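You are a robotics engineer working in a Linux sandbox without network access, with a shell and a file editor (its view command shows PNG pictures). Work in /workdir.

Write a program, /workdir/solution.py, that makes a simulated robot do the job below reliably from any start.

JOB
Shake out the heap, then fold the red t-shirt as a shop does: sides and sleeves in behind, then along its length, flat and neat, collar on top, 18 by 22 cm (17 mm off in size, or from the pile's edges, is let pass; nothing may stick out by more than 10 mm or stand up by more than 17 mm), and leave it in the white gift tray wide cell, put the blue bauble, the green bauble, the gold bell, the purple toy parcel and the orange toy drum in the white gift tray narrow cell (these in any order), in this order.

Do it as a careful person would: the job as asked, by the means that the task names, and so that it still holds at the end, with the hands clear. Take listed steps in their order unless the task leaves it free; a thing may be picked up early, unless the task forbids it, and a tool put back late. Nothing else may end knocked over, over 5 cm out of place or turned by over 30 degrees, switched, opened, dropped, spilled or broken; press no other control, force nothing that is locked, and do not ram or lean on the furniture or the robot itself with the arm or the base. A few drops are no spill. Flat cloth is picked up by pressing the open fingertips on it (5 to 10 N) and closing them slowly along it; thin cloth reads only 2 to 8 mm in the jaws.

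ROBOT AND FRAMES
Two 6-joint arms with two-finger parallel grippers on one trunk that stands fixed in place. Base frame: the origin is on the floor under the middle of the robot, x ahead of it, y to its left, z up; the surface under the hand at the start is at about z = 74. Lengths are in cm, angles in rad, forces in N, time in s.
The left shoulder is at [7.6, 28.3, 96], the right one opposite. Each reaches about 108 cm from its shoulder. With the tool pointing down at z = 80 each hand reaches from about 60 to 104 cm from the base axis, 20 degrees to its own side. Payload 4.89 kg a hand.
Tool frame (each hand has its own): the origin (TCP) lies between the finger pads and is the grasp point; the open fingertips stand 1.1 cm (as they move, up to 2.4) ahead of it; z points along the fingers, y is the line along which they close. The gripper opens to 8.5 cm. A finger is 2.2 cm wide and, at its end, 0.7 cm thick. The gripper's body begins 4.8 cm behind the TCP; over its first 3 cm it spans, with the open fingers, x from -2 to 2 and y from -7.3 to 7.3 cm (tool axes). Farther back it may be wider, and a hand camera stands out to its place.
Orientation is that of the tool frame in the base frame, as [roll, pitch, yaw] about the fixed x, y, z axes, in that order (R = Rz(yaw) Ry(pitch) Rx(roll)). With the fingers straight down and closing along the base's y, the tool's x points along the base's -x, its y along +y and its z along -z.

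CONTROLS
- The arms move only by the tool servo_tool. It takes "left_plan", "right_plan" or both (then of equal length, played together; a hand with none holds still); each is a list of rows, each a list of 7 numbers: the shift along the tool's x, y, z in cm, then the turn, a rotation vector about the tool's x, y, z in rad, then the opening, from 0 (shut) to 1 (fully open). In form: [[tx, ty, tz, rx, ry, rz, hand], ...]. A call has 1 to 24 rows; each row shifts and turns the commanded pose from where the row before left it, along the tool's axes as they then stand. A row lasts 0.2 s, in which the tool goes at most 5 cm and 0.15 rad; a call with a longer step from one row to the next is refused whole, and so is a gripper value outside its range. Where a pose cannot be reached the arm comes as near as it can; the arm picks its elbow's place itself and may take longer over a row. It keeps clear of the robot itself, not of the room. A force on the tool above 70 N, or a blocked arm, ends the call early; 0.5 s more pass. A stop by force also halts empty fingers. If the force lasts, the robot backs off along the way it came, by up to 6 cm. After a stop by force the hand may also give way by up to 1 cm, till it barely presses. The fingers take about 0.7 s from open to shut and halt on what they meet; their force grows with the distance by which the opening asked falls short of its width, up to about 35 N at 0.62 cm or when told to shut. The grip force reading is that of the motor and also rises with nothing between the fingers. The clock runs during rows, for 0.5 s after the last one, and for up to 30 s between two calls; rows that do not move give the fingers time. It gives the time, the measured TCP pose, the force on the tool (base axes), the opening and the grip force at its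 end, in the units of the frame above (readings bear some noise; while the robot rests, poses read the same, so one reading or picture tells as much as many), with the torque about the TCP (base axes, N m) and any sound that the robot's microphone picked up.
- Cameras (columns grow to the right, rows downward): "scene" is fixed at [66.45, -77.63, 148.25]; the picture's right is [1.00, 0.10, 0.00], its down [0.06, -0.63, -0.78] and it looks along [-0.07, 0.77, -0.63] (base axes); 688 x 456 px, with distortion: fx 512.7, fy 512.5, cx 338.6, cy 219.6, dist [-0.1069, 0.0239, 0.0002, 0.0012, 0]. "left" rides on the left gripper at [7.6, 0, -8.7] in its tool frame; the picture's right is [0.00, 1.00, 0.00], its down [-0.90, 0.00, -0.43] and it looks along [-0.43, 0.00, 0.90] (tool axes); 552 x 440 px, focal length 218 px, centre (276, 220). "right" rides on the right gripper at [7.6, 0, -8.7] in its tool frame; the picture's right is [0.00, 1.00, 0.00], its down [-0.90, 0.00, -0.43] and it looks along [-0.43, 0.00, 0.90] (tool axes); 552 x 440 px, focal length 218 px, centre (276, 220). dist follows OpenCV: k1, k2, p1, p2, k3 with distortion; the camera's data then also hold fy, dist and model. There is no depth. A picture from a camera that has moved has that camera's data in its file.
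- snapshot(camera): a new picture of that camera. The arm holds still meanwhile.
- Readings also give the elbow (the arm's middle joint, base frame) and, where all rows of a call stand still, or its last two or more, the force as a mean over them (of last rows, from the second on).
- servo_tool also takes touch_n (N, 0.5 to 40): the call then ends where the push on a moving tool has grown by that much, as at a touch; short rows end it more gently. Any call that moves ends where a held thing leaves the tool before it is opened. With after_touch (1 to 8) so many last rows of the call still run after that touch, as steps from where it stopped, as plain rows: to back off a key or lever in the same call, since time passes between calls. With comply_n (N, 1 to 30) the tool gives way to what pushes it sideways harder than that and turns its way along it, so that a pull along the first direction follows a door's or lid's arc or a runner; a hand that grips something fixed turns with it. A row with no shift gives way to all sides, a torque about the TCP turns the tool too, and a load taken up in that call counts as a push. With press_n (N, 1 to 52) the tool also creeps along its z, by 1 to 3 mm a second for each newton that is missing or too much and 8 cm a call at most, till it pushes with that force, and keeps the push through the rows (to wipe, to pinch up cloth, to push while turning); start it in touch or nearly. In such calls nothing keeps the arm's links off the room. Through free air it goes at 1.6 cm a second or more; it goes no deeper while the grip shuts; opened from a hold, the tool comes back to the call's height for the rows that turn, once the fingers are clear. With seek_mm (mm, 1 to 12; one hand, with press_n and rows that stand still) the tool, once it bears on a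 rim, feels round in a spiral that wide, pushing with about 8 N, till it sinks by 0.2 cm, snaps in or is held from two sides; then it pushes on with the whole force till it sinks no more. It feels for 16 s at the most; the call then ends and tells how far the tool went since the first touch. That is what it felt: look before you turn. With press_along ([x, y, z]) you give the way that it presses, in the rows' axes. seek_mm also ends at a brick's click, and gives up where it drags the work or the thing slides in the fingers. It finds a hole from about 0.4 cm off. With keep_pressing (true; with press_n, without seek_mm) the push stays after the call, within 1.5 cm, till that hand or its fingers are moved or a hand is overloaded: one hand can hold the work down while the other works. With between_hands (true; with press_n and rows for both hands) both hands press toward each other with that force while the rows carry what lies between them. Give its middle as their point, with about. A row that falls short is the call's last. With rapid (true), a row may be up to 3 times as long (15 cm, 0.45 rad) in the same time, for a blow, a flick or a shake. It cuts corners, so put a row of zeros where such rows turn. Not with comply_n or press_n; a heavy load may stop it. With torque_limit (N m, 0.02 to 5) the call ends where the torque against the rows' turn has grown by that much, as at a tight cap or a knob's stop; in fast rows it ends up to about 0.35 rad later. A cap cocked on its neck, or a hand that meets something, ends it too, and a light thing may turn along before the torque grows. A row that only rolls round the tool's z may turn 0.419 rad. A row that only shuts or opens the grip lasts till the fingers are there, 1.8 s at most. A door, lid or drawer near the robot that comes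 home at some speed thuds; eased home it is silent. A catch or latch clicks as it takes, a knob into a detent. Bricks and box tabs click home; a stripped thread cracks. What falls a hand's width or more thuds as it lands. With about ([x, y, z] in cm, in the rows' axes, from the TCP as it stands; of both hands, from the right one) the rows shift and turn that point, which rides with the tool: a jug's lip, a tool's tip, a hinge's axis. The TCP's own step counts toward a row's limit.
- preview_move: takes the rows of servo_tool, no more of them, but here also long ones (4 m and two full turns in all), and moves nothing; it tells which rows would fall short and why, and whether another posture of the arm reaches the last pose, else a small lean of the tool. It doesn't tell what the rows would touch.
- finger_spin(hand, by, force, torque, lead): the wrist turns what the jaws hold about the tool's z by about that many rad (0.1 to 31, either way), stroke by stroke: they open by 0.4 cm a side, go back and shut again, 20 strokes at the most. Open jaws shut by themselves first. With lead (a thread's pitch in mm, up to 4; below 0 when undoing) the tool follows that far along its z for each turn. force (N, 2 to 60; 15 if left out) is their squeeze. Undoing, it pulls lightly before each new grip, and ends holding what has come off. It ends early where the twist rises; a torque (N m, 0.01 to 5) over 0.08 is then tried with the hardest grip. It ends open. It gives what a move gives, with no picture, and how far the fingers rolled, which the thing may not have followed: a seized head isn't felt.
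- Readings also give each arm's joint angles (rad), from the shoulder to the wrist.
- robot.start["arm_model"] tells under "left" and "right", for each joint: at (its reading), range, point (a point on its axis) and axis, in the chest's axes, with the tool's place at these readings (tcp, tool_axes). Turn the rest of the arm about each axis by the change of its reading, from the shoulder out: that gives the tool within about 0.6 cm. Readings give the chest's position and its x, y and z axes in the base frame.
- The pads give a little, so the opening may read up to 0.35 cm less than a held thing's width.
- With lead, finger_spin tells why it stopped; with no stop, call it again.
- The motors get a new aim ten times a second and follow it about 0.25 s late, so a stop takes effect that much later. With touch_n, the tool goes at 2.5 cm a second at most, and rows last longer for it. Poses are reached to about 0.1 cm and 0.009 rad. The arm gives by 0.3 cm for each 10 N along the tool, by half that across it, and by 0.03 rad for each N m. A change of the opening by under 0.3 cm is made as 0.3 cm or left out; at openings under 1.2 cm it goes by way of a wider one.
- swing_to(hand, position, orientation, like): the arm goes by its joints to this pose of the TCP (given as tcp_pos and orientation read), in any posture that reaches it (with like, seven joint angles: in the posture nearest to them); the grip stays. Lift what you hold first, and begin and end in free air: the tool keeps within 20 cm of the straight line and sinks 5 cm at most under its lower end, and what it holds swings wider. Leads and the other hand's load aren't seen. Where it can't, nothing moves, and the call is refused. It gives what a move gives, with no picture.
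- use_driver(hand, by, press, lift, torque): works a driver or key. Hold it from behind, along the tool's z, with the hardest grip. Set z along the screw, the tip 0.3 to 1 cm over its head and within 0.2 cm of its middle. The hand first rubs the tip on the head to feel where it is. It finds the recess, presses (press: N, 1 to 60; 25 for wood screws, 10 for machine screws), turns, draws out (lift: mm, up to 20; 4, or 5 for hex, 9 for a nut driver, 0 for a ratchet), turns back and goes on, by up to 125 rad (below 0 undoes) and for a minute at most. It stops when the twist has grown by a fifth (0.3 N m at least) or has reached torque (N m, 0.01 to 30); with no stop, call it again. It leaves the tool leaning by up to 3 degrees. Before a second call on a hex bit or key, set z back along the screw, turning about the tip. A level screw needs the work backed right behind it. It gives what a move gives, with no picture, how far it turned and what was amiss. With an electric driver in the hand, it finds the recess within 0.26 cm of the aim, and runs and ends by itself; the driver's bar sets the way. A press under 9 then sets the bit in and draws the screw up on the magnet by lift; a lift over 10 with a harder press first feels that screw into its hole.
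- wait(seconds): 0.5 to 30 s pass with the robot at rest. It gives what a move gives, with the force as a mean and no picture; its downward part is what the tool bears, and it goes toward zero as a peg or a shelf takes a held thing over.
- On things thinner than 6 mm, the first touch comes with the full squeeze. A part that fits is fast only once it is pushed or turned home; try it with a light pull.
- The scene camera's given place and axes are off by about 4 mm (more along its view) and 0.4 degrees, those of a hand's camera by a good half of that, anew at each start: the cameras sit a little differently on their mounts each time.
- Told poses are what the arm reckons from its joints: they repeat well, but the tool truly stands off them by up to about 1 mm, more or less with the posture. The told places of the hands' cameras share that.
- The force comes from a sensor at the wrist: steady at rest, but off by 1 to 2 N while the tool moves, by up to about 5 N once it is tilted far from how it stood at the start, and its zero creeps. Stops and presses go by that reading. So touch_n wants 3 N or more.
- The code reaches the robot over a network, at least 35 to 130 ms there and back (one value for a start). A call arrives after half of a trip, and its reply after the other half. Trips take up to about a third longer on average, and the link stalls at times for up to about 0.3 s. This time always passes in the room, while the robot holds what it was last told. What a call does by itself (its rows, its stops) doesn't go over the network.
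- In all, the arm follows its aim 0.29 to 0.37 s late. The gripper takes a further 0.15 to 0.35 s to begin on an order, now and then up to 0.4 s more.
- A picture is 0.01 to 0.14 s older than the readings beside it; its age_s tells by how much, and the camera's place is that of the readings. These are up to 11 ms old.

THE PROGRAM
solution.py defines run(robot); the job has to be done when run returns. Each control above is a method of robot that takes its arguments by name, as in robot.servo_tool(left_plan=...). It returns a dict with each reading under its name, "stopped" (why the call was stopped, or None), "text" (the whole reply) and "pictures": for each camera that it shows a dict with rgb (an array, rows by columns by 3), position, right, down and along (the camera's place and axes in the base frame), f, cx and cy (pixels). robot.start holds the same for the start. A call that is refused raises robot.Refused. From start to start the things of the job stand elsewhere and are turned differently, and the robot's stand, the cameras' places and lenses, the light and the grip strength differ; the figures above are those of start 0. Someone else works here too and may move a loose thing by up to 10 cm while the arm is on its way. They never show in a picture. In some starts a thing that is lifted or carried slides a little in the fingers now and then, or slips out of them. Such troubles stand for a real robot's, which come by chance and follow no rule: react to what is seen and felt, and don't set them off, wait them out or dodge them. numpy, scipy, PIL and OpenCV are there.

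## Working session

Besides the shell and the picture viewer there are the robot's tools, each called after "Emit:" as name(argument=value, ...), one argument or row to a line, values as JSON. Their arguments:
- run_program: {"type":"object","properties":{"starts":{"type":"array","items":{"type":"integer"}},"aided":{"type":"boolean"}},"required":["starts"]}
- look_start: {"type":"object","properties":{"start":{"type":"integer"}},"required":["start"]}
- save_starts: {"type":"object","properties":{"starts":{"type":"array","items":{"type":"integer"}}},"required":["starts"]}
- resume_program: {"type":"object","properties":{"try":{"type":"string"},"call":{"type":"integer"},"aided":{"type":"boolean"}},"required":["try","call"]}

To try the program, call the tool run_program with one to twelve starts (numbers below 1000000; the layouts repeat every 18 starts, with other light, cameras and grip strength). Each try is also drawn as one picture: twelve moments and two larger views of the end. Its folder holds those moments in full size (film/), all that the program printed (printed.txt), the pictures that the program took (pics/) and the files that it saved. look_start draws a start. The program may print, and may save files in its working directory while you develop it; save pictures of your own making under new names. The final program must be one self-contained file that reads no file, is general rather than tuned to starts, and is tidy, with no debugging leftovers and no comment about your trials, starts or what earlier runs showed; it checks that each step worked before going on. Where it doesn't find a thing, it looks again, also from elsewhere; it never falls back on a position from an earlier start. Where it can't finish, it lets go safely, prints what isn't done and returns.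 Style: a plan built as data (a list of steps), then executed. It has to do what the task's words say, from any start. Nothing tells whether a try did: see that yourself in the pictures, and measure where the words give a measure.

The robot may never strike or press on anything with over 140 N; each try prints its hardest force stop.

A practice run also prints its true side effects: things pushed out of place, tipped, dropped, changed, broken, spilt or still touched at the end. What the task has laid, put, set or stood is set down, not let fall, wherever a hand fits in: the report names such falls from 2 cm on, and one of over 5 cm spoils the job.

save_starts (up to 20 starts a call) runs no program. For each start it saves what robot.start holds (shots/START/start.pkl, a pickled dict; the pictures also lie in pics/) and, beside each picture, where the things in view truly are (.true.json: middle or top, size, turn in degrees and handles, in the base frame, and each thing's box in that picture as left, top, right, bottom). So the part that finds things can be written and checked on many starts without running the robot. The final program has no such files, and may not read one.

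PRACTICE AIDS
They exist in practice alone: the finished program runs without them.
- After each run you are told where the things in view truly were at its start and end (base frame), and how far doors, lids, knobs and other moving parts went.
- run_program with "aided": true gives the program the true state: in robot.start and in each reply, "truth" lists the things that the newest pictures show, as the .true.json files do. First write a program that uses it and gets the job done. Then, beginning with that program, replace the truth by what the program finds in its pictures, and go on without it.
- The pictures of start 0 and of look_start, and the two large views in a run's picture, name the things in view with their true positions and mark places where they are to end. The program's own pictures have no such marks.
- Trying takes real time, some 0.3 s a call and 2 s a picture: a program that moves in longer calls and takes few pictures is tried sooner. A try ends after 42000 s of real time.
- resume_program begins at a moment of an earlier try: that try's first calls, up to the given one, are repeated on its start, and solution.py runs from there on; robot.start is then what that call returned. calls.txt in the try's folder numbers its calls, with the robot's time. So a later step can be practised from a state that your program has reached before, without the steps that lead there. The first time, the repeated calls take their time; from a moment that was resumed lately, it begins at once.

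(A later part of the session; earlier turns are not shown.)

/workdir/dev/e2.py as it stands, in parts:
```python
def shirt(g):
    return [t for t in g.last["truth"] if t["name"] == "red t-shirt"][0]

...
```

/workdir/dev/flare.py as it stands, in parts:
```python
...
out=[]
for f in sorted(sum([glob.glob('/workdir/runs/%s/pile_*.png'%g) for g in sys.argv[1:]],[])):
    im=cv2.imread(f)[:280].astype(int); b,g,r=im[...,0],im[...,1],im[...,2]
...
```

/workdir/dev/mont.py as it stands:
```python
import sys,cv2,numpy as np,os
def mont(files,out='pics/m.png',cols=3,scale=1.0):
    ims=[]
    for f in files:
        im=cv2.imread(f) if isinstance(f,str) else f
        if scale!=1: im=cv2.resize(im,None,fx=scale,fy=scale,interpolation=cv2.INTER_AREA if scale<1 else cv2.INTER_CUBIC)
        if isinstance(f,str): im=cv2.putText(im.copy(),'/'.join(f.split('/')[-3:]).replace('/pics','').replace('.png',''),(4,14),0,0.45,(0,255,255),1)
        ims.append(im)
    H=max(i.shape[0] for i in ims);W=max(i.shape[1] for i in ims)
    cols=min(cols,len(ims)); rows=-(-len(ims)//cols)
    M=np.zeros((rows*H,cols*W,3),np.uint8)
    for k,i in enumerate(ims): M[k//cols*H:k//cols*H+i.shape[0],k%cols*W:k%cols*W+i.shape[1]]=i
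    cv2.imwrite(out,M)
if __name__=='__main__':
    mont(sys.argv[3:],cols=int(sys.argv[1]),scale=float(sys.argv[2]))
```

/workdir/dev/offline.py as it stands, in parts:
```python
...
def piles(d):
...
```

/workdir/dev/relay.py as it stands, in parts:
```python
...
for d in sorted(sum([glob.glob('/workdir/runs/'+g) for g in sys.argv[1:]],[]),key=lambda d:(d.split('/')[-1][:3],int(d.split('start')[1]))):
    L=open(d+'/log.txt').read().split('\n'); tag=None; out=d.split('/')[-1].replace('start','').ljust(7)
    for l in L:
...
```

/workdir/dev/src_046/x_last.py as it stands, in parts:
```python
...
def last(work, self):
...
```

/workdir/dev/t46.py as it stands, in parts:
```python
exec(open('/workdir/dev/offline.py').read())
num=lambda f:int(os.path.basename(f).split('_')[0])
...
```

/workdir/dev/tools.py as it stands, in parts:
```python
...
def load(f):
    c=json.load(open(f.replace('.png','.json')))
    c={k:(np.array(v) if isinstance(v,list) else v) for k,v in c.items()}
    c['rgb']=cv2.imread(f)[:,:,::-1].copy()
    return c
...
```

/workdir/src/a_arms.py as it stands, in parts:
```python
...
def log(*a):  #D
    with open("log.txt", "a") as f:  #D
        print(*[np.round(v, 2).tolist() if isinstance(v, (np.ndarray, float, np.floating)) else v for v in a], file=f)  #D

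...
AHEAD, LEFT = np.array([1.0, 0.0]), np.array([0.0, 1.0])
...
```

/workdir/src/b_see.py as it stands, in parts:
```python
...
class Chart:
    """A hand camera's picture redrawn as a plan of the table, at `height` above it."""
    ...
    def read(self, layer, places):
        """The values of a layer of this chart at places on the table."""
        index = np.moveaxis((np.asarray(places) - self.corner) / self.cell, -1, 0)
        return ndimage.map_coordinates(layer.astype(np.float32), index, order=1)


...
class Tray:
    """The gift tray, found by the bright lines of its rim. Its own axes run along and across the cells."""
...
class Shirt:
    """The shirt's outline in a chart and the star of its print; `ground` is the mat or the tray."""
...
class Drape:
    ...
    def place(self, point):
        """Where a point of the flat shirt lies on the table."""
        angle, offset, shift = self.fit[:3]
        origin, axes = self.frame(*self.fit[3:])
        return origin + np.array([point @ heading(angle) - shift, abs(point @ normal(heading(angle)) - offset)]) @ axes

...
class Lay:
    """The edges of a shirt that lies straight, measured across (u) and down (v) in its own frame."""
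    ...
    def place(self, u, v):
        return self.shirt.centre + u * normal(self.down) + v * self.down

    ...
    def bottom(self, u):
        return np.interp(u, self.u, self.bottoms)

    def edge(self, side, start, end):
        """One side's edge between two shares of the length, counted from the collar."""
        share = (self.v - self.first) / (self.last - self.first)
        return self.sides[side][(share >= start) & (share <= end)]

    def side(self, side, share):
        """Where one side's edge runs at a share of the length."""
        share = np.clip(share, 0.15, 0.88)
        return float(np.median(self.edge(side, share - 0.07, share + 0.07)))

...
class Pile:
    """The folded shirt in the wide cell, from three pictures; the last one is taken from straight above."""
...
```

View /workdir/pics/m.png

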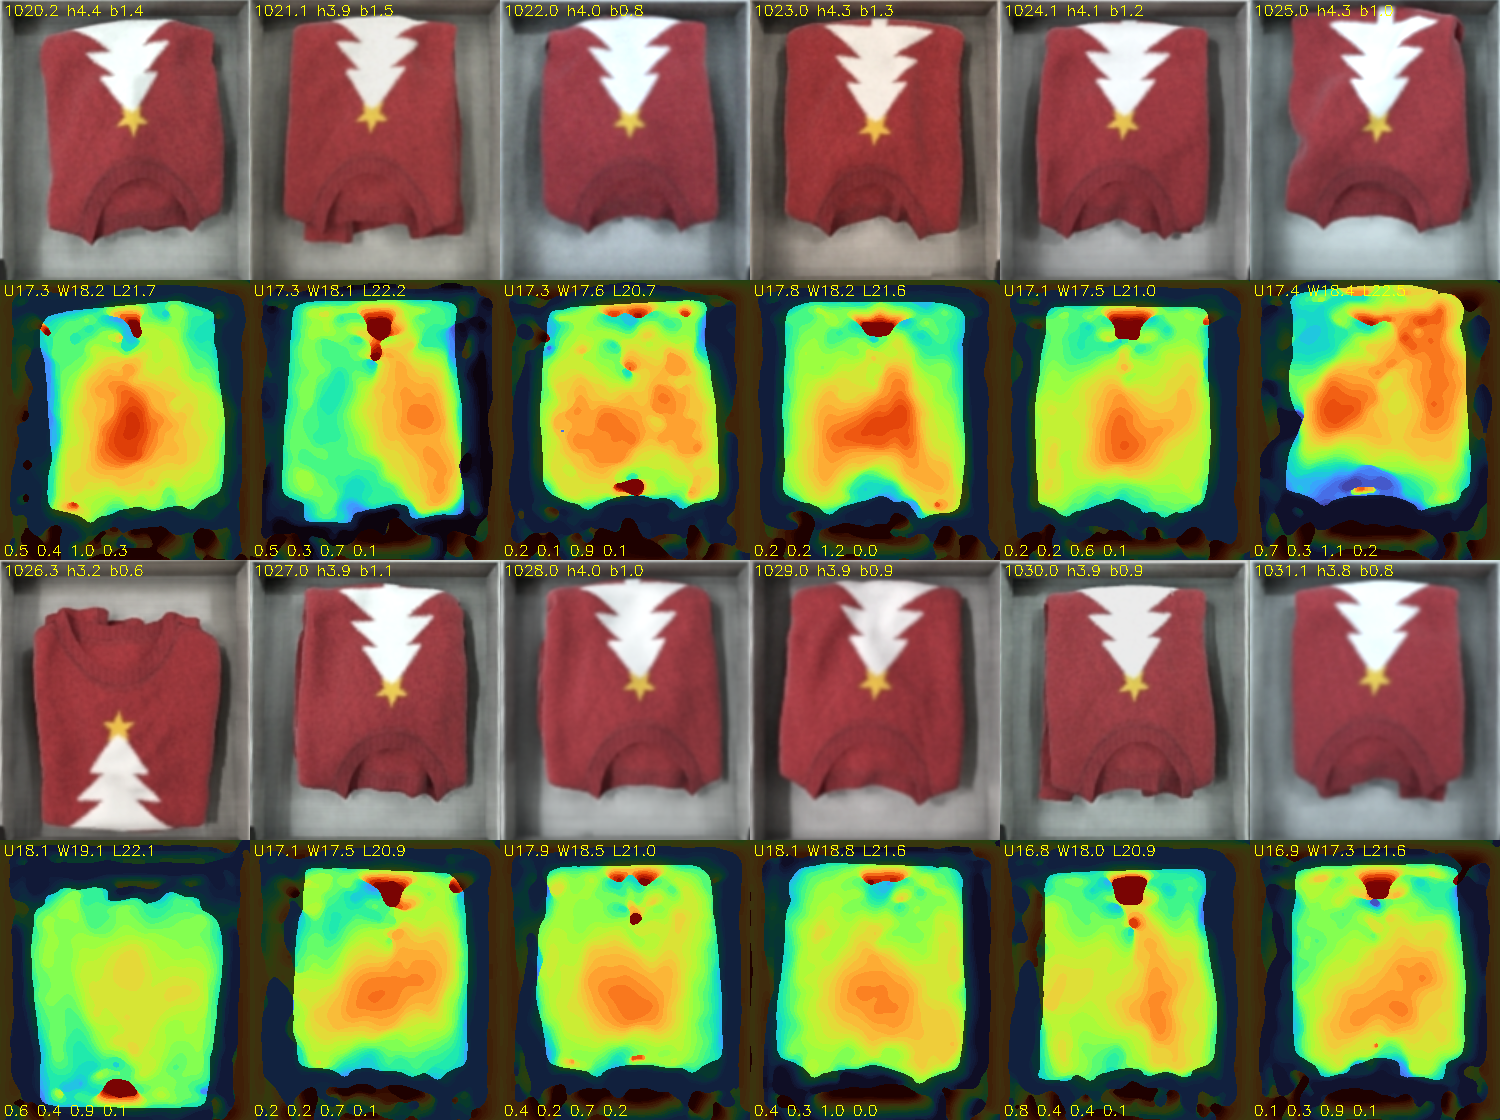

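View /workdir/pics/m2.png

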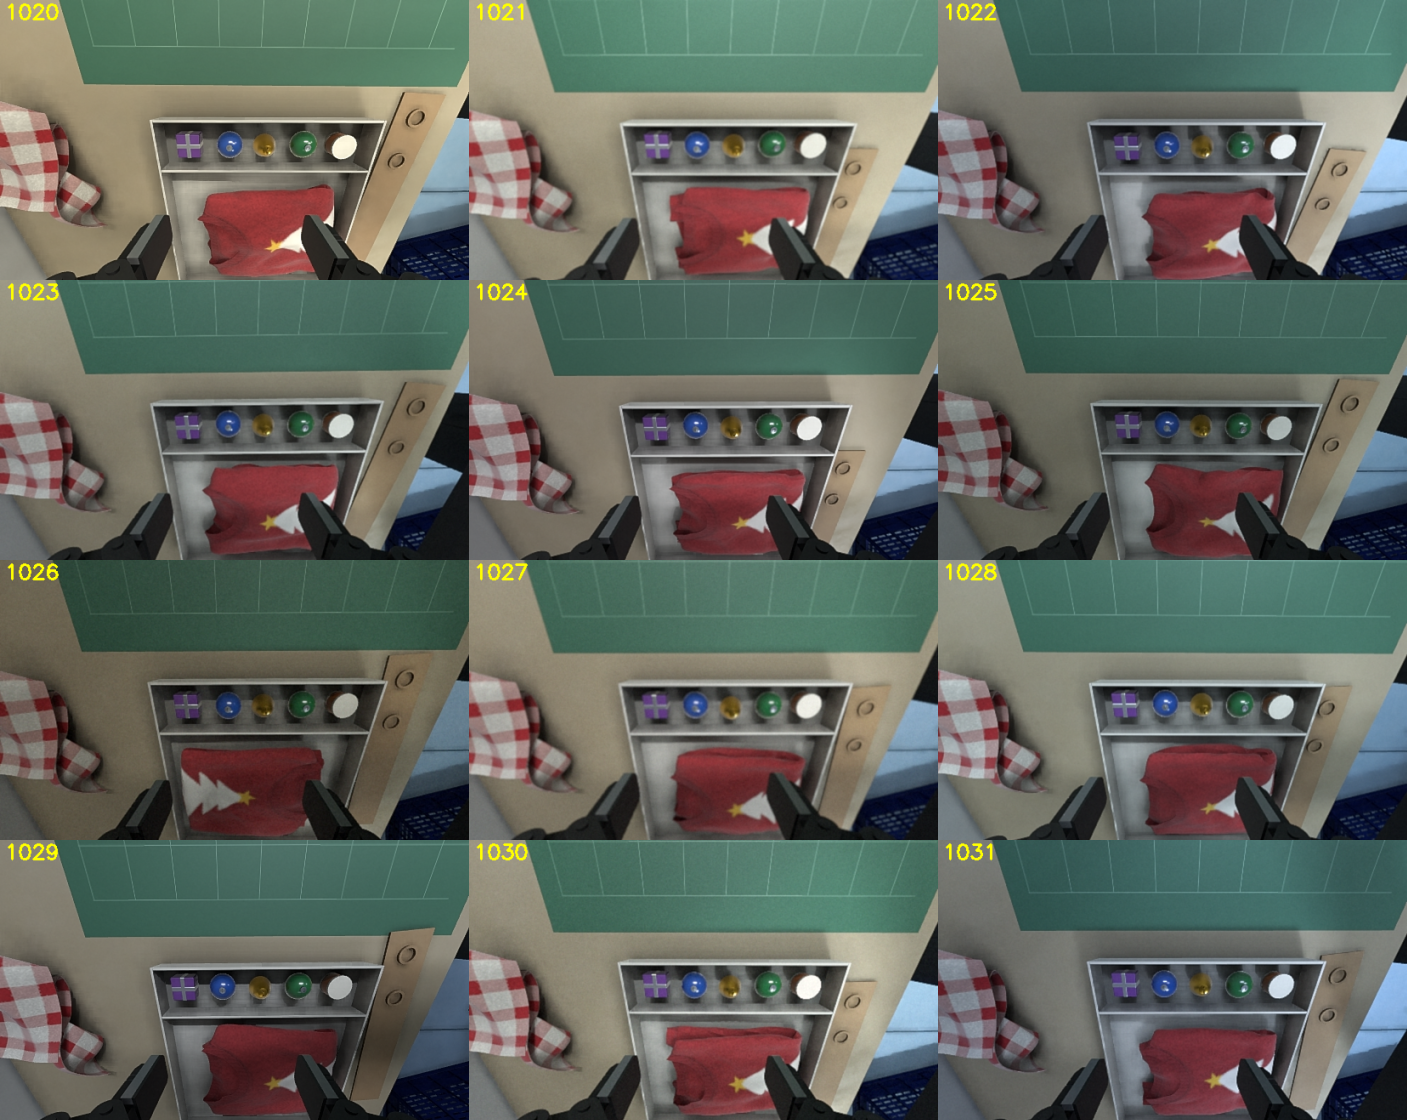

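```bash
cd /workdir; cat dev/offline.py; grep -n '#D$' src/b_see.py; cat runs/052_start1025/calls.txt | sed -n 66,105p | tr '\n' ';'; ls runs/052_start1025/pics | grep png | sed -n 50,110p | tr '\n' ' '; stat -c '%y %n' runs/052_*/film.png; nproc
```

```text
import sys,os,glob,pickle
sys.path.insert(0,'/workdir/dev')
from tools import load
from mont import mont
src=''.join(open('/workdir/src/'+n).read() for n in ('a_arms.py','b_see.py'))
exec(src)
def piles(d):
    fs=[f for f in sorted(glob.glob(d+'/pics/*_left.png'),key=lambda f:int(os.path.basename(f).split('_')[0]))]
    rs=sorted(glob.glob(d+'/pics/*_right.png'),key=lambda f:int(os.path.basename(f).split('_')[0]))
    num=lambda f:int(os.path.basename(f).split('_')[0])
    import json
    z=[json.load(open(f.replace('.png','.json')))['position'][2] for f in fs]
    for i in range(1,len(fs)-2):
        if abs(z[i]-z[i+1])<0.3 and abs(z[i+2]-z[i]-6)<0.3 and abs(z[i-1]-z[i]-10)<0.4:
            yield fs[i-1],fs[i:i+3],[r for r in rs if num(r)<num(fs[i])][-3:]
112:        self.score, self.shown = chart.read(lines, rim).sum() / max(1, chart.read(chart.seen, rim).sum()), chart.read(chart.seen, rim).mean()  #D
340:        self.heights, self.sure = heights, sure  #D
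350:        self.juts = most - usual  #D
395:            self.all = getattr(self, "all", []) + [(*chart.places[blob].mean(0).round(1), round(chart.area(blob), 1), round(misfit, 2), round(contrast, 2))]  #D
402:        self.area = chart.area(blob)  #D
427:                self.rnd = getattr(self, "rnd", []) + [(*chart.places[piece].mean(0).round(1), share, round(chart.area(piece) / np.pi / radius ** 2, 2))]  #D
435:        log("     crossed", self.spot, other.spot, "rise", rise, "areas", self.area, other.area)  #D
66 155.5 s servo_tool;67 161.2 s servo_tool;68 165.8 s servo_tool;69 165.9 s snapshot;70 169.9 s servo_tool;71 171.2 s servo_tool;72 172.3 s servo_tool;73 175.8 s servo_tool;74 179.3 s servo_tool;75 182.1 s servo_tool;76 183.2 s servo_tool;77 184.5 s servo_tool;78 187.2 s servo_tool;79 188.3 s servo_tool;80 189.6 s servo_tool;81 192.2 s servo_tool;82 193.3 s servo_tool;83 195.4 s servo_tool;84 195.4 s snapshot;85 197.4 s servo_tool;86 197.4 s snapshot;87 198.8 s servo_tool;88 198.8 s snapshot;89 200.1 s servo_tool;90 200.2 s snapshot;91 204.1 s servo_tool;92 204.2 s preview_move;93 207.5 s servo_tool;94 207.5 s snapshot;95 208.0 s preview_move;96 209.7 s servo_tool;97 209.7 s snapshot;98 210.7 s preview_move;99 212.4 s servo_tool;100 212.5 s snapshot;101 212.9 s preview_move;102 214.2 s servo_tool;103 214.3 s snapshot;104 214.4 s preview_move;105 215.9 s servo_tool;1970-01-01 00:00:00.000000000 +0000 runs/052_start1020/film.png
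1970-01-01 00:00:00.000000000 +0000 runs/052_start1021/film.png
1970-01-01 00:00:00.000000000 +0000 runs/052_start1022/film.png
1970-01-01 00:00:00.000000000 +0000 runs/052_start1023/film.png
1970-01-01 00:00:00.000000000 +0000 runs/052_start1024/film.png
1970-01-01 00:00:00.000000000 +0000 runs/052_start1025/film.png
1970-01-01 00:00:00.000000000 +0000 runs/052_start1026/film.png
1970-01-01 00:00:00.000000000 +0000 runs/052_start1027/film.png
1970-01-01 00:00:00.000000000 +0000 runs/052_start1028/film.png
1970-01-01 00:00:00.000000000 +0000 runs/052_start1029/film.png
1970-01-01 00:00:00.000000000 +0000 runs/052_start1030/film.png
1970-01-01 00:00:00.000000000 +0000 runs/052_start1031/film.png
2
```

```bash
cd /workdir; cat > dev/hemcal.py <<'E'
exec(open('/workdir/dev/offline.py').read())
os.makedirs('/tmp/p',exist_ok=True); os.chdir('/tmp/p')
T52={1020:([74.8,27.1],[74.7,22.9],[74.1,25.5]),1021:([75.4,12.1],[75.7,5.7],[73.4,8.4]),1022:([67.9,21.5],[67.2,15.6],[68.3,20.0]),1023:([58.2,11.4],[57.8,2.9],[58.4,9.2]),1024:([65.0,15.4],[64.4,10.4],[63.5,12.9]),1025:([73.3,20.4],[68.7,11.4],[73.3,13.4]),1026:([46.1,21.0],[46.6,28.9],[48.0,22.8]),1027:([64.8,19.3],[63.9,14.8],[64.4,20.5]),1028:([62.9,25.2],[62.3,20.4],[64.1,25.5]),1029:([74.0,25.7],[73.4,18.0],[73.9,22.7]),1030:([65.2,20.6],[65.8,13.3],[64.3,20.1]),1031:([60.5,27.4],[59.8,21.2],[58.2,23.5])}
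out=[]
for d in sorted(sum([glob.glob('/workdir/runs/'+g) for g in sys.argv[2:]],[])):
    s=int(d.split('start')[1]); ps=list(piles(d)); truths=[]
    if s in T52: truths=[None]*(len(ps)-1)+[T52[s]]; grips=[None]*len(ps)
    else:
        grips=[]
        for l in open(d+'/log.txt'):
            if 'TRUE' in l: last=l
            if 'hung t' in l: g=[float(x.split()[0]) for x in l.split(' o=')[1:]]
            if l.startswith('pile'):
                c=eval(last.split('TRUE')[1].split('neck')[0]); n=eval(last.split('neck')[1].split('top')[0]); truths.append((c[0][:2],c[1][:2],n[:2])); grips.append(g)
    if len(truths)!=len(ps): print('skip',d,len(ps),len(truths)); continue
    for (t,three,rs),tr,g in zip(ps,truths,grips):
        P=[load(f) for f in three]; tray=Tray(load(t),P[2]['position'][:2]+(3,-3))
        ch=Chart(P[-1],tray.wide,(17,15),2.2,cell=0.1); sh=Shirt(ch,tray)
        down=AHEAD*np.sign((ch.places[sh.mask&~ch.red].mean(0)-sh.centre)[0])
        p=Pile(P,tray,down); lay=p.lay; c=p.shirt.chart
        R=load(rs[-1]); mid=R['position'][:2]+(0,0)
        class G:
            def covers(self,pl,m=0): return np.ones(pl.shape[:-1],bool)&(abs(pl[...,1]-mid[1])<26)&(abs(pl[...,0]-mid[0])<30)
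        try:
            st=Lay(Shirt(Chart(R,mid,(34,42)),G()),down); strip=(st.length,st.star-st.collar,st.hem-st.star)
        except Exception as e: strip=(np.nan,)*3
        us=np.linspace(lay.side(-1,0.3)+2,lay.side(1,0.3)-2,7)
        prof=np.array([[c.read(p.heights,lay.place(u,lay.first+v)[None])[0] for u in us] for v in (2.5,3,3.5,4,5)])
        rec=dict(run=os.path.basename(d),way=down[0],fold=lay.last-lay.star,foldu=np.median(lay.bottom(us))-lay.star,first=lay.star-lay.first,strip=strip,prof=prof,usual=p.height-p.bulge,g=g,L=p.length,W=p.width,U=p.usual_width,jut=p.jut,b=p.bulge,
            dent=max(np.percentile(e,60)-e.min() for e in (lay.edge(1,0.2,0.85),-lay.edge(-1,0.2,0.85))))
        if tr: rec['true']=np.array([-(np.array(q)-tr[2])@lay.down for q in tr[:2]])
        out.append(rec)
pickle.dump(out,open(sys.argv[1],'wb'))
E
(python3 dev/hemcal.py /tmp/h1.pkl '052_*' '051_*' & python3 dev/hemcal.py /tmp/h2.pkl '049_*' '043_*'; wait) 2>&1 | tail
python3 - <<'E'
import pickle,numpy as np
R=pickle.load(open('/tmp/h1.pkl','rb'))+pickle.load(open('/tmp/h2.pkl','rb'))
for r in R:
    print(r['run'].replace('start','').ljust(8),'%+d'%r['way'],'fold %.1f first %.1f'%(r['foldu'],r['first']),'strip %.1f %.1f %.1f'%r['strip'],'true',str(np.round(r.get('true',[np.nan]*2),1)).ljust(12),'us %.1f'%r['usual'],'h3.5',' '.join('%.1f'%v for v in r['prof'][2]),'dent %.1f'%r['dent'],r['g'])
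E
```

```text
051_0    -1 fold 10.3 first 11.3 strip 43.4 10.7 32.7 true [0.5 1.6]    us 2.5 h3.5 2.4 2.6 1.9 1.5 1.6 2.0 2.1 dent 1.7 [0.72, 0.72]
051_10   -1 fold 9.9 first 11.7 strip 43.7 10.9 32.7 true [1.3 0.5]    us 2.7 h3.5 2.7 2.6 2.4 2.3 2.2 2.7 2.7 dent 1.0 [0.66, 0.66]
051_11   -1 fold 11.1 first 10.6 strip 43.2 10.4 32.8 true [-1.1 -3.1]  us 3.1 h3.5 2.6 2.5 2.3 2.2 3.1 2.8 2.0 dent 0.3 [0.76, 0.76]
051_12   -1 fold 9.7 first 11.8 strip 43.0 10.7 32.3 true [-4.3  1.6]  us 2.9 h3.5 2.8 2.5 2.5 2.1 3.2 3.0 2.3 dent 0.9 [0.77, 0.67]
051_13   -1 fold 9.9 first 11.2 strip 43.7 11.0 32.7 true [-0.9 -0.8]  us 3.2 h3.5 2.7 2.8 3.0 2.7 3.2 3.0 2.4 dent 0.5 [1.08, 0.68]
051_15   +1 fold 9.8 first 11.6 strip 41.8 10.8 31.0 true [2.2 0.6]    us 2.6 h3.5 2.9 2.5 1.6 2.1 3.0 3.2 2.6 dent 0.7 [0.75, 0.84]
051_16   -1 fold 9.9 first 11.7 strip 43.9 10.7 33.2 true [ 1.7 -1.5]  us 3.1 h3.5 2.5 2.6 2.5 2.3 2.8 3.3 3.1 dent 0.6 [0.72, 0.68]
051_2    -1 fold 10.1 first 11.3 strip 42.3 10.5 31.8 true [-0.5  1.7]  us 2.8 h3.5 2.5 2.5 2.4 2.2 2.9 2.9 2.4 dent 0.5 [0.8, 0.71]
051_3    -1 fold 10.1 first 11.6 strip 43.9 10.8 33.1 true [0.1 1.6]    us 2.7 h3.5 2.2 2.7 3.0 2.8 2.8 2.4 2.7 dent 0.7 [0.76, 0.64]
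051_6    -1 fold 9.6 first 11.8 strip 43.6 10.8 32.7 true [-1.6 -1.3]  us 3.1 h3.5 2.8 3.0 3.3 3.0 2.5 2.8 2.8 dent 0.7 [0.8, 0.67]
051_8    -1 fold 11.2 first 11.0 strip 42.9 10.7 32.2 true [ 0.1 -3.7]  us 3.1 h3.5 3.5 2.8 1.9 0.7 0.5 1.0 1.5 dent 1.7 [0.75, 0.49]
052_1020 -1 fold 9.5 first 12.4 strip 43.1 11.7 31.5 true [nan nan]    us 2.9 h3.5 3.2 2.9 2.0 1.1 1.6 2.2 1.9 dent 0.3 None
052_1020 -1 fold 9.4 first 11.7 strip 43.5 10.8 32.8 true [nan nan]    us 2.5 h3.5 2.7 1.9 1.9 2.0 2.7 3.1 2.9 dent 0.6 None
052_1020 -1 fold 9.3 first 12.1 strip 43.8 11.0 32.8 true [0.7 0.5]    us 3.1 h3.5 2.6 2.9 2.9 3.2 3.1 3.1 3.2 dent 0.7 None
052_1021 -1 fold 10.6 first 11.3 strip 44.1 10.8 33.3 true [nan nan]    us 2.5 h3.5 1.9 2.2 2.1 1.8 2.2 2.2 1.9 dent 1.7 None
052_1021 -1 fold 9.5 first 12.6 strip 43.8 11.0 32.7 true [2.  2.3]    us 2.4 h3.5 3.7 3.3 2.2 1.9 1.6 2.2 2.5 dent 0.6 None
052_1022 -1 fold 9.8 first 10.8 strip 43.4 10.7 32.7 true [-0.3 -1.3]  us 3.2 h3.5 3.2 3.0 2.6 1.9 3.3 3.2 3.1 dent 0.9 None
052_1023 -1 fold 10.6 first 11.0 strip 42.2 10.1 32.1 true [-0.2 -0.6]  us 3.0 h3.5 3.4 3.4 2.4 1.7 2.3 3.4 3.0 dent 0.2 None
052_1024 -1 fold 10.3 first 11.0 strip 43.6 10.6 33.1 true [nan nan]    us 2.9 h3.5 3.0 2.7 2.4 2.1 2.3 2.4 2.6 dent 0.4 None
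052_1024 -1 fold 9.6 first 11.3 strip 43.7 10.6 33.0 true [1.5 0.9]    us 2.9 h3.5 2.9 2.7 2.9 2.6 2.7 2.7 3.0 dent 0.8 None
052_1025 -1 fold 11.7 first 10.4 strip 42.3 10.6 31.7 true [ 0.1 -4.6]  us 3.2 h3.5 2.8 2.5 2.2 0.8 0.7 1.1 1.4 dent 1.0 None
052_1026 -1 fold 9.3 first 12.4 strip 44.2 10.8 33.4 true [nan nan]    us 2.5 h3.5 4.3 3.0 1.9 1.9 1.8 1.9 1.8 dent 0.8 None
052_1026 -1 fold 10.0 first 11.8 strip 43.9 10.8 33.0 true [nan nan]    us 2.3 h3.5 2.3 2.3 1.5 1.1 1.5 1.7 2.3 dent 2.0 None
052_1026 +1 fold 9.8 first 10.4 strip 42.7 9.8 32.9 true [nan nan]    us 3.4 h3.5 2.3 3.2 3.9 3.7 2.6 2.9 2.7 dent 0.6 None
052_1026 +1 fold 9.8 first 12.1 strip 43.3 10.5 32.8 true [1.9 1.4]    us 2.6 h3.5 2.6 2.5 2.1 2.4 2.1 2.3 2.4 dent 1.0 None
052_1027 -1 fold 10.1 first 10.7 strip 43.2 10.6 32.6 true [ 0.4 -0.4]  us 2.8 h3.5 2.1 2.4 2.4 2.4 2.5 2.8 2.8 dent 0.8 None
052_1028 -1 fold 9.9 first 10.9 strip 43.2 10.5 32.7 true [-1.2 -2. ]  us 2.9 h3.5 2.2 2.8 2.9 2.8 2.9 2.8 2.5 dent 1.2 None
052_1029 -1 fold 9.8 first 11.8 strip 43.9 10.9 32.9 true [-0.  -0.3]  us 3.0 h3.5 3.3 3.3 2.8 3.2 2.6 2.7 2.4 dent 0.8 None
052_1030 -1 fold 9.4 first 11.4 strip 42.6 10.6 32.0 true [0.9 1.3]    us 3.0 h3.5 3.0 3.4 3.3 2.7 2.4 2.4 3.1 dent 0.9 None
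052_1031 -1 fold 8.8 first 12.7 strip 43.3 11.0 32.3 true [nan nan]    us 3.4 h3.5 4.6 4.1 2.9 2.9 2.5 2.5 2.0 dent 1.1 None
052_1031 -1 fold 9.3 first 12.2 strip 43.0 10.9 32.1 true [2.4 1.5]    us 3.0 h3.5 3.0 3.0 2.6 2.7 3.0 3.3 2.7 dent 0.5 None
043_0    -1 fold 9.5 first 12.7 strip 43.4 10.8 32.6 true [1.2 2.7]    us 2.9 h3.5 3.0 3.6 3.3 2.0 2.3 2.3 2.4 dent 0.8 [0.72, 0.72]
043_0    -1 fold 8.6 first 12.0 strip 42.7 11.1 31.6 true [ 0.  -6.7]  us 2.9 h3.5 2.6 2.9 3.0 3.1 2.7 2.2 1.7 dent 0.3 [0.67, 0.48]
043_1    -1 fold 9.8 first 12.3 strip 43.4 10.6 32.8 true [2.5 1.1]    us 2.5 h3.5 2.6 3.4 1.9 1.7 1.9 2.3 2.5 dent 0.7 [0.73, 0.73]
043_1    -1 fold 9.1 first 12.2 strip 42.7 10.6 32.1 true [1.1 2.4]    us 2.6 h3.5 2.6 3.2 3.4 1.6 1.3 2.0 2.3 dent 1.3 [0.79, 0.73]
043_11   -1 fold 9.4 first 12.7 strip 43.7 10.5 33.2 true [2.4 1.3]    us 2.7 h3.5 3.0 2.7 2.6 3.0 2.4 1.8 1.2 dent 0.7 [0.76, 0.71]
043_11   +1 fold 9.2 first 11.9 strip 43.6 10.9 32.6 true [-0.3 -0.6]  us 3.2 h3.5 2.3 3.1 3.2 3.7 3.2 3.1 2.8 dent 0.7 [0.8, 0.71]
043_13   -1 fold 10.3 first 11.5 strip 43.8 10.4 33.3 true [ 0.5 -0.2]  us 2.6 h3.5 2.6 2.3 1.4 1.6 2.8 2.9 2.9 dent 0.5 [0.72, 0.76]
043_13   +1 fold 8.5 first 12.6 strip 42.8 10.2 32.6 true [2.6 2.1]    us 3.2 h3.5 2.9 3.7 3.2 3.2 3.5 3.2 2.4 dent 0.5 [0.84, 0.68]
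043_14   -1 fold 9.0 first 12.3 strip 43.4 10.9 32.4 true [0.9 1.8]    us 2.5 h3.5 2.8 2.9 2.6 2.4 2.2 2.2 2.0 dent 0.9 [0.66, 0.66]
043_14   +1 fold 8.6 first 13.7 strip 43.5 11.4 32.1 true [3.3 3.7]    us 2.5 h3.5 2.4 3.0 2.0 2.6 2.7 3.1 2.5 dent 0.9 [0.66, 0.73]
043_15   -1 fold 9.6 first 12.0 strip 43.0 10.9 32.2 true [0.8 1.1]    us 3.0 h3.5 3.5 3.3 2.8 2.5 2.5 3.0 3.5 dent 0.6 [0.75, 0.72]
043_15   -1 fold 9.0 first 12.6 strip 42.7 10.4 32.3 true [2.5 2.5]    us 2.8 h3.5 2.4 2.7 3.8 3.4 3.3 2.8 1.9 dent 0.9 [0.69, 0.69]
043_17   -1 fold 9.0 first 13.0 strip 43.3 10.8 32.5 true [2.  2.2]    us 2.8 h3.5 2.6 3.4 2.8 2.5 3.2 3.9 3.9 dent 0.2 [0.69, 0.72]
043_17   -1 fold 9.1 first 13.0 strip 43.2 10.7 32.6 true [3.2 2.9]    us 2.4 h3.5 2.7 3.0 1.8 2.3 2.4 2.4 2.6 dent 0.8 [0.72, 0.81]
043_2    -1 fold 9.5 first 11.9 strip 42.5 10.4 32.1 true [0.1 1.9]    us 2.8 h3.5 3.7 3.5 3.4 2.9 2.8 2.6 2.0 dent 0.9 [0.69, 0.69]
043_2    +1 fold 9.0 first 13.5 strip 43.0 10.9 32.1 true [3.2 3.2]    us 2.3 h3.5 2.9 2.5 1.3 1.9 2.2 2.9 1.8 dent 1.4 [0.69, 0.64]
043_4    -1 fold 9.1 first 12.5 strip 43.0 10.5 32.5 true [1.5 2.1]    us 2.8 h3.5 2.6 3.5 2.9 2.0 1.6 2.8 3.7 dent 1.1 [0.68, 0.68]
043_4    +1 fold 8.6 first 12.9 strip 42.5 10.5 32.0 true [1.9 1.4]    us 3.0 h3.5 3.3 3.3 2.4 3.1 3.1 3.0 1.7 dent 1.4 [0.47, 0.71]
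043_5    -1 fold 9.2 first 12.6 strip 43.3 10.7 32.6 true [0.6 0.7]    us 2.5 h3.5 3.7 4.2 2.5 2.7 2.2 2.2 2.2 dent 0.6 [0.61, 0.72]
043_8    -1 fold 9.1 first 11.3 strip 41.9 10.7 31.2 true [ 2.  -0.8]  us 2.9 h3.5 3.8 3.1 2.2 1.9 2.2 2.6 2.8 dent 1.8 [0.72, 0.61]
043_8    -1 fold 10.7 first 10.9 strip 42.8 10.2 32.6 true [-0.4  0.5]  us 2.8 h3.5 2.3 2.0 1.7 2.1 2.5 2.3 1.9 dent 1.4 [0.84, 0.81]
043_9    -1 fold 9.5 first 11.9 strip 43.1 10.5 32.6 true [ 1.5 -0.3]  us 2.5 h3.5 3.7 3.5 2.7 2.3 2.5 2.6 2.2 dent 0.8 [0.68, 0.64]
043_9    -1 fold 9.2 first 12.7 strip 42.6 10.5 32.1 true [2.3 0.9]    us 2.7 h3.5 1.9 3.0 2.6 2.8 2.8 2.7 2.0 dent 0.9 [0.68, 0.68]
049_0    -1 fold 9.9 first 11.7 strip 43.0 10.6 32.4 true [-1.6 -3.7]  us 3.0 h3.5 2.9 3.3 3.3 2.8 3.2 2.7 2.6 dent 0.7 [0.67, 0.72]
049_10   -1 fold 9.6 first 12.0 strip 43.3 10.8 32.5 true [-0.2 -1.6]  us 2.9 h3.5 2.6 2.8 2.0 2.0 2.7 2.9 2.8 dent 1.1 [0.66, 0.66]
049_11   -1 fold 10.2 first 11.6 strip 43.5 10.3 33.2 true [ 1.5 -0.3]  us 2.8 h3.5 3.0 2.8 1.8 2.1 2.4 2.5 2.4 dent 1.3 [0.64, 0.71]
049_12   -1 fold 9.4 first 12.1 strip 43.8 11.0 32.8 true [1.6 0.5]    us 2.9 h3.5 3.3 3.3 2.6 2.3 2.3 2.8 2.7 dent 0.4 [0.77, 0.65]
049_13   +1 fold 9.1 first 12.9 strip 43.4 10.0 33.3 true [2.1 3.2]    us 2.6 h3.5 2.3 2.8 2.5 2.5 2.2 1.9 2.2 dent 0.9 [0.72, 0.72]
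049_14   -1 fold 11.7 first 10.8 strip 42.7 10.6 32.1 true [-2.  -0.1]  us 2.6 h3.5 2.3 1.8 1.1 1.1 1.1 1.7 2.7 dent 1.2 [0.84, 0.77]
049_15   -1 fold 10.7 first 10.6 strip 42.8 10.3 32.5 true [ 0.3 -1.9]  us 2.8 h3.5 2.7 3.0 3.0 1.6 2.4 2.8 2.9 dent 1.0 [0.72, 0.81]
049_16   -1 fold 10.0 first 12.1 strip 43.8 10.6 33.2 true [2.5 1.7]    us 2.6 h3.5 2.4 2.7 2.0 1.8 1.7 1.8 2.1 dent 1.3 [0.68, 0.68]
049_17   -1 fold 9.0 first 13.7 strip 42.8 11.5 31.4 true [ 3.  -3.8]  us 3.3 h3.5 3.1 2.5 2.7 2.1 0.7 1.6 0.9 dent 1.7 [0.72, 0.63]
049_2    -1 fold 11.2 first 11.1 strip 42.3 10.5 31.9 true [-2.7 -3.8]  us 2.9 h3.5 2.9 2.3 1.4 0.8 0.8 2.2 2.6 dent 1.5 [0.69, 0.48]
049_3    -1 fold 9.5 first 11.5 strip 43.0 11.1 31.9 true [-2.  -2.6]  us 3.2 h3.5 3.1 4.4 3.4 2.8 2.8 2.4 1.7 dent 1.5 [0.71, 0.71]
049_8    -1 fold 10.2 first 11.4 strip 43.3 10.7 32.7 true [0.1 0.7]    us 2.8 h3.5 2.8 2.5 2.3 2.5 2.3 2.5 2.5 dent 1.1 [0.61, 0.72]
```

```bash
cd /workdir; python3 - <<'E'
import pickle,numpy as np
from scipy.optimize import least_squares
R=[r for r in pickle.load(open('/tmp/h1.pkl','rb'))+pickle.load(open('/tmp/h2.pkl','rb')) if 'true' in r]
y=np.array([r['true'].mean() if np.ptp(r['true'])<5 else r['true'].max() for r in R])
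F=dict(halves=[r['strip'][0]-2*(r['foldu']+r['strip'][1]) for r in R],fold=[r['foldu'] for r in R],first=[r['first'] for r in R],creep=[r['first']-r['strip'][1] for r in R],usual=[r['usual'] for r in R],h2=[r['strip'][2]-2*r['foldu'] for r in R],L=[r['L'] for r in R])
for ks in (['halves'],['fold'],['h2'],['first'],['creep'],['halves','creep'],['h2','creep'],['h2','first'],['h2','usual'],['halves','usual'],['h2','first','usual']):
    X=np.c_[np.array([F[k] for k in ks]).T,np.ones(len(R))]
    w=least_squares(lambda w:X@w-y,np.zeros(X.shape[1]),loss='soft_l1').x
    print(ks,w.round(2),'sd %.2f'%(X@w-y).std(),'of %.2f'%y.std())
h=np.array(F['halves']); u=np.array(F['usual'])
for i in np.argsort(h-u)[:26]: print(R[i]['run'],'halves %.1f  minus thickness %.1f'%(h[i],h[i]-u[i]),'L %.1f'%R[i]['L'],R[i]['true'].round(1))
E
```

```text
['halves'] [ 0.67 -0.87] sd 1.18 of 1.55
['fold'] [-1.45 14.83] sd 1.15 of 1.55
['h2'] [ 0.67 -8.03] sd 1.16 of 1.55
['first'] [  1.51 -17.25] sd 0.96 of 1.55
['creep'] [ 1.61 -1.23] sd 0.97 of 1.55
['halves', 'creep'] [ 0.13  1.42 -1.31] sd 0.95 of 1.55
['h2', 'creep'] [ 0.18  1.34 -3.26] sd 0.94 of 1.55
['h2', 'first'] [  0.14   1.32 -16.79] sd 0.94 of 1.55
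['h2', 'usual'] [ 0.6  -2.84  0.91] sd 0.99 of 1.55
['halves', 'usual'] [ 0.61 -2.83  7.25] sd 1.02 of 1.55
['h2', 'first', 'usual'] [ 0.19  1.07 -1.68 -9.65] sd 0.85 of 1.55
052_start1025 halves -2.4  minus thickness -5.6 L 22.5 [ 0.1 -4.6]
049_start14 halves -1.8  minus thickness -4.4 L 22.9 [-2.  -0.1]
051_start8 halves -0.9  minus thickness -4.0 L 22.8 [ 0.1 -3.7]
049_start2 halves -1.0  minus thickness -3.9 L 22.5 [-2.7 -3.8]
051_start11 halves 0.2  minus thickness -2.9 L 22.0 [-1.1 -3.1]
052_start1023 halves 0.8  minus thickness -2.2 L 21.6 [-0.2 -0.6]
051_start15 halves 0.5  minus thickness -2.1 L 21.5 [2.2 0.6]
049_start15 halves 0.7  minus thickness -2.1 L 21.8 [ 0.3 -1.9]
043_start8 halves 1.0  minus thickness -1.8 L 22.0 [-0.4  0.5]
051_start2 halves 1.0  minus thickness -1.8 L 21.5 [-0.5  1.7]
049_start3 halves 1.7  minus thickness -1.5 L 21.0 [-2.  -2.6]
049_start17 halves 1.8  minus thickness -1.5 L 23.2 [ 3.  -3.8]
051_start13 halves 1.9  minus thickness -1.2 L 21.1 [-0.9 -0.8]
049_start8 halves 1.6  minus thickness -1.2 L 21.7 [0.1 0.7]
051_start0 halves 1.5  minus thickness -1.0 L 22.0 [0.5 1.6]
052_start1027 halves 1.8  minus thickness -1.0 L 20.9 [ 0.4 -0.4]
049_start0 halves 2.0  minus thickness -1.0 L 21.8 [-1.6 -3.7]
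043_start15 halves 2.1  minus thickness -0.9 L 22.3 [0.8 1.1]
052_start1022 halves 2.4  minus thickness -0.8 L 20.7 [-0.3 -1.3]
051_start10 halves 2.0  minus thickness -0.7 L 21.7 [1.3 0.5]
051_start3 halves 2.0  minus thickness -0.7 L 22.0 [0.1 1.6]
043_start8 halves 2.3  minus thickness -0.7 L 20.7 [ 2.  -0.8]
051_start12 halves 2.3  minus thickness -0.6 L 21.7 [-4.3  1.6]
051_start6 halves 2.6  minus thickness -0.6 L 21.5 [-1.6 -1.3]
052_start1029 halves 2.4  minus thickness -0.6 L 21.6 [-0.  -0.3]
052_start1031 halves 2.5  minus thickness -0.5 L 21.6 [2.4 1.5]
```

```bash
cd /workdir; python3 - <<'E'
import glob,os,json,sys
sys.path.insert(0,'dev')
from mont import mont
d='runs/052_start1026'
calls={int(l.split()[0]):float(l.split()[1]) for l in open(d+'/calls.txt') if l[0].isdigit()}
fs=[f for f in sorted(glob.glob(d+'/pics/*.png')) if 919<calls.get(int(os.path.basename(f).split('_')[0]),0)<1050]
print([(os.path.basename(f),calls[int(os.path.basename(f).split('_')[0])]) for f in fs])
mont(fs[:12],cols=4,scale=0.6)
E
```

```text
[('400_right.png', 925.7), ('410_right.png', 952.5), ('419_right.png', 975.2), ('421_left.png', 980.8), ('428_left.png', 1007.2), ('443_left.png', 1046.2)]
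```

View /workdir/pics/m.png

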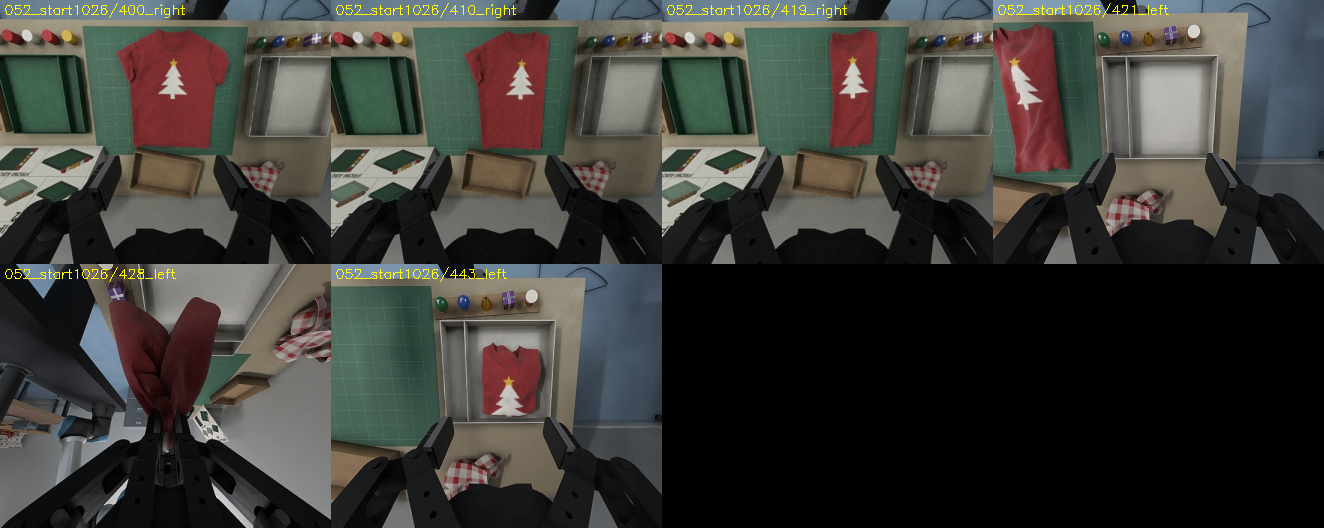

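```bash
cd /workdir; python3 - <<'E'
import glob,os,json,sys
sys.path.insert(0,'dev')
from mont import mont
d='runs/052_start1026'
fs=[f for f in sorted(glob.glob(d+'/pics/*.png')) if 455<int(os.path.basename(f).split('_')[0])<535]
print([os.path.basename(f) for f in fs])
mont(fs[:8],cols=4,scale=0.6)
E
```

```text
['456_right.png', '458_left.png', '469_left.png', '475_right.png', '484_left.png', '489_right.png', '499_left.png', '514_right.png', '515_right.png', '525_left.png']
```

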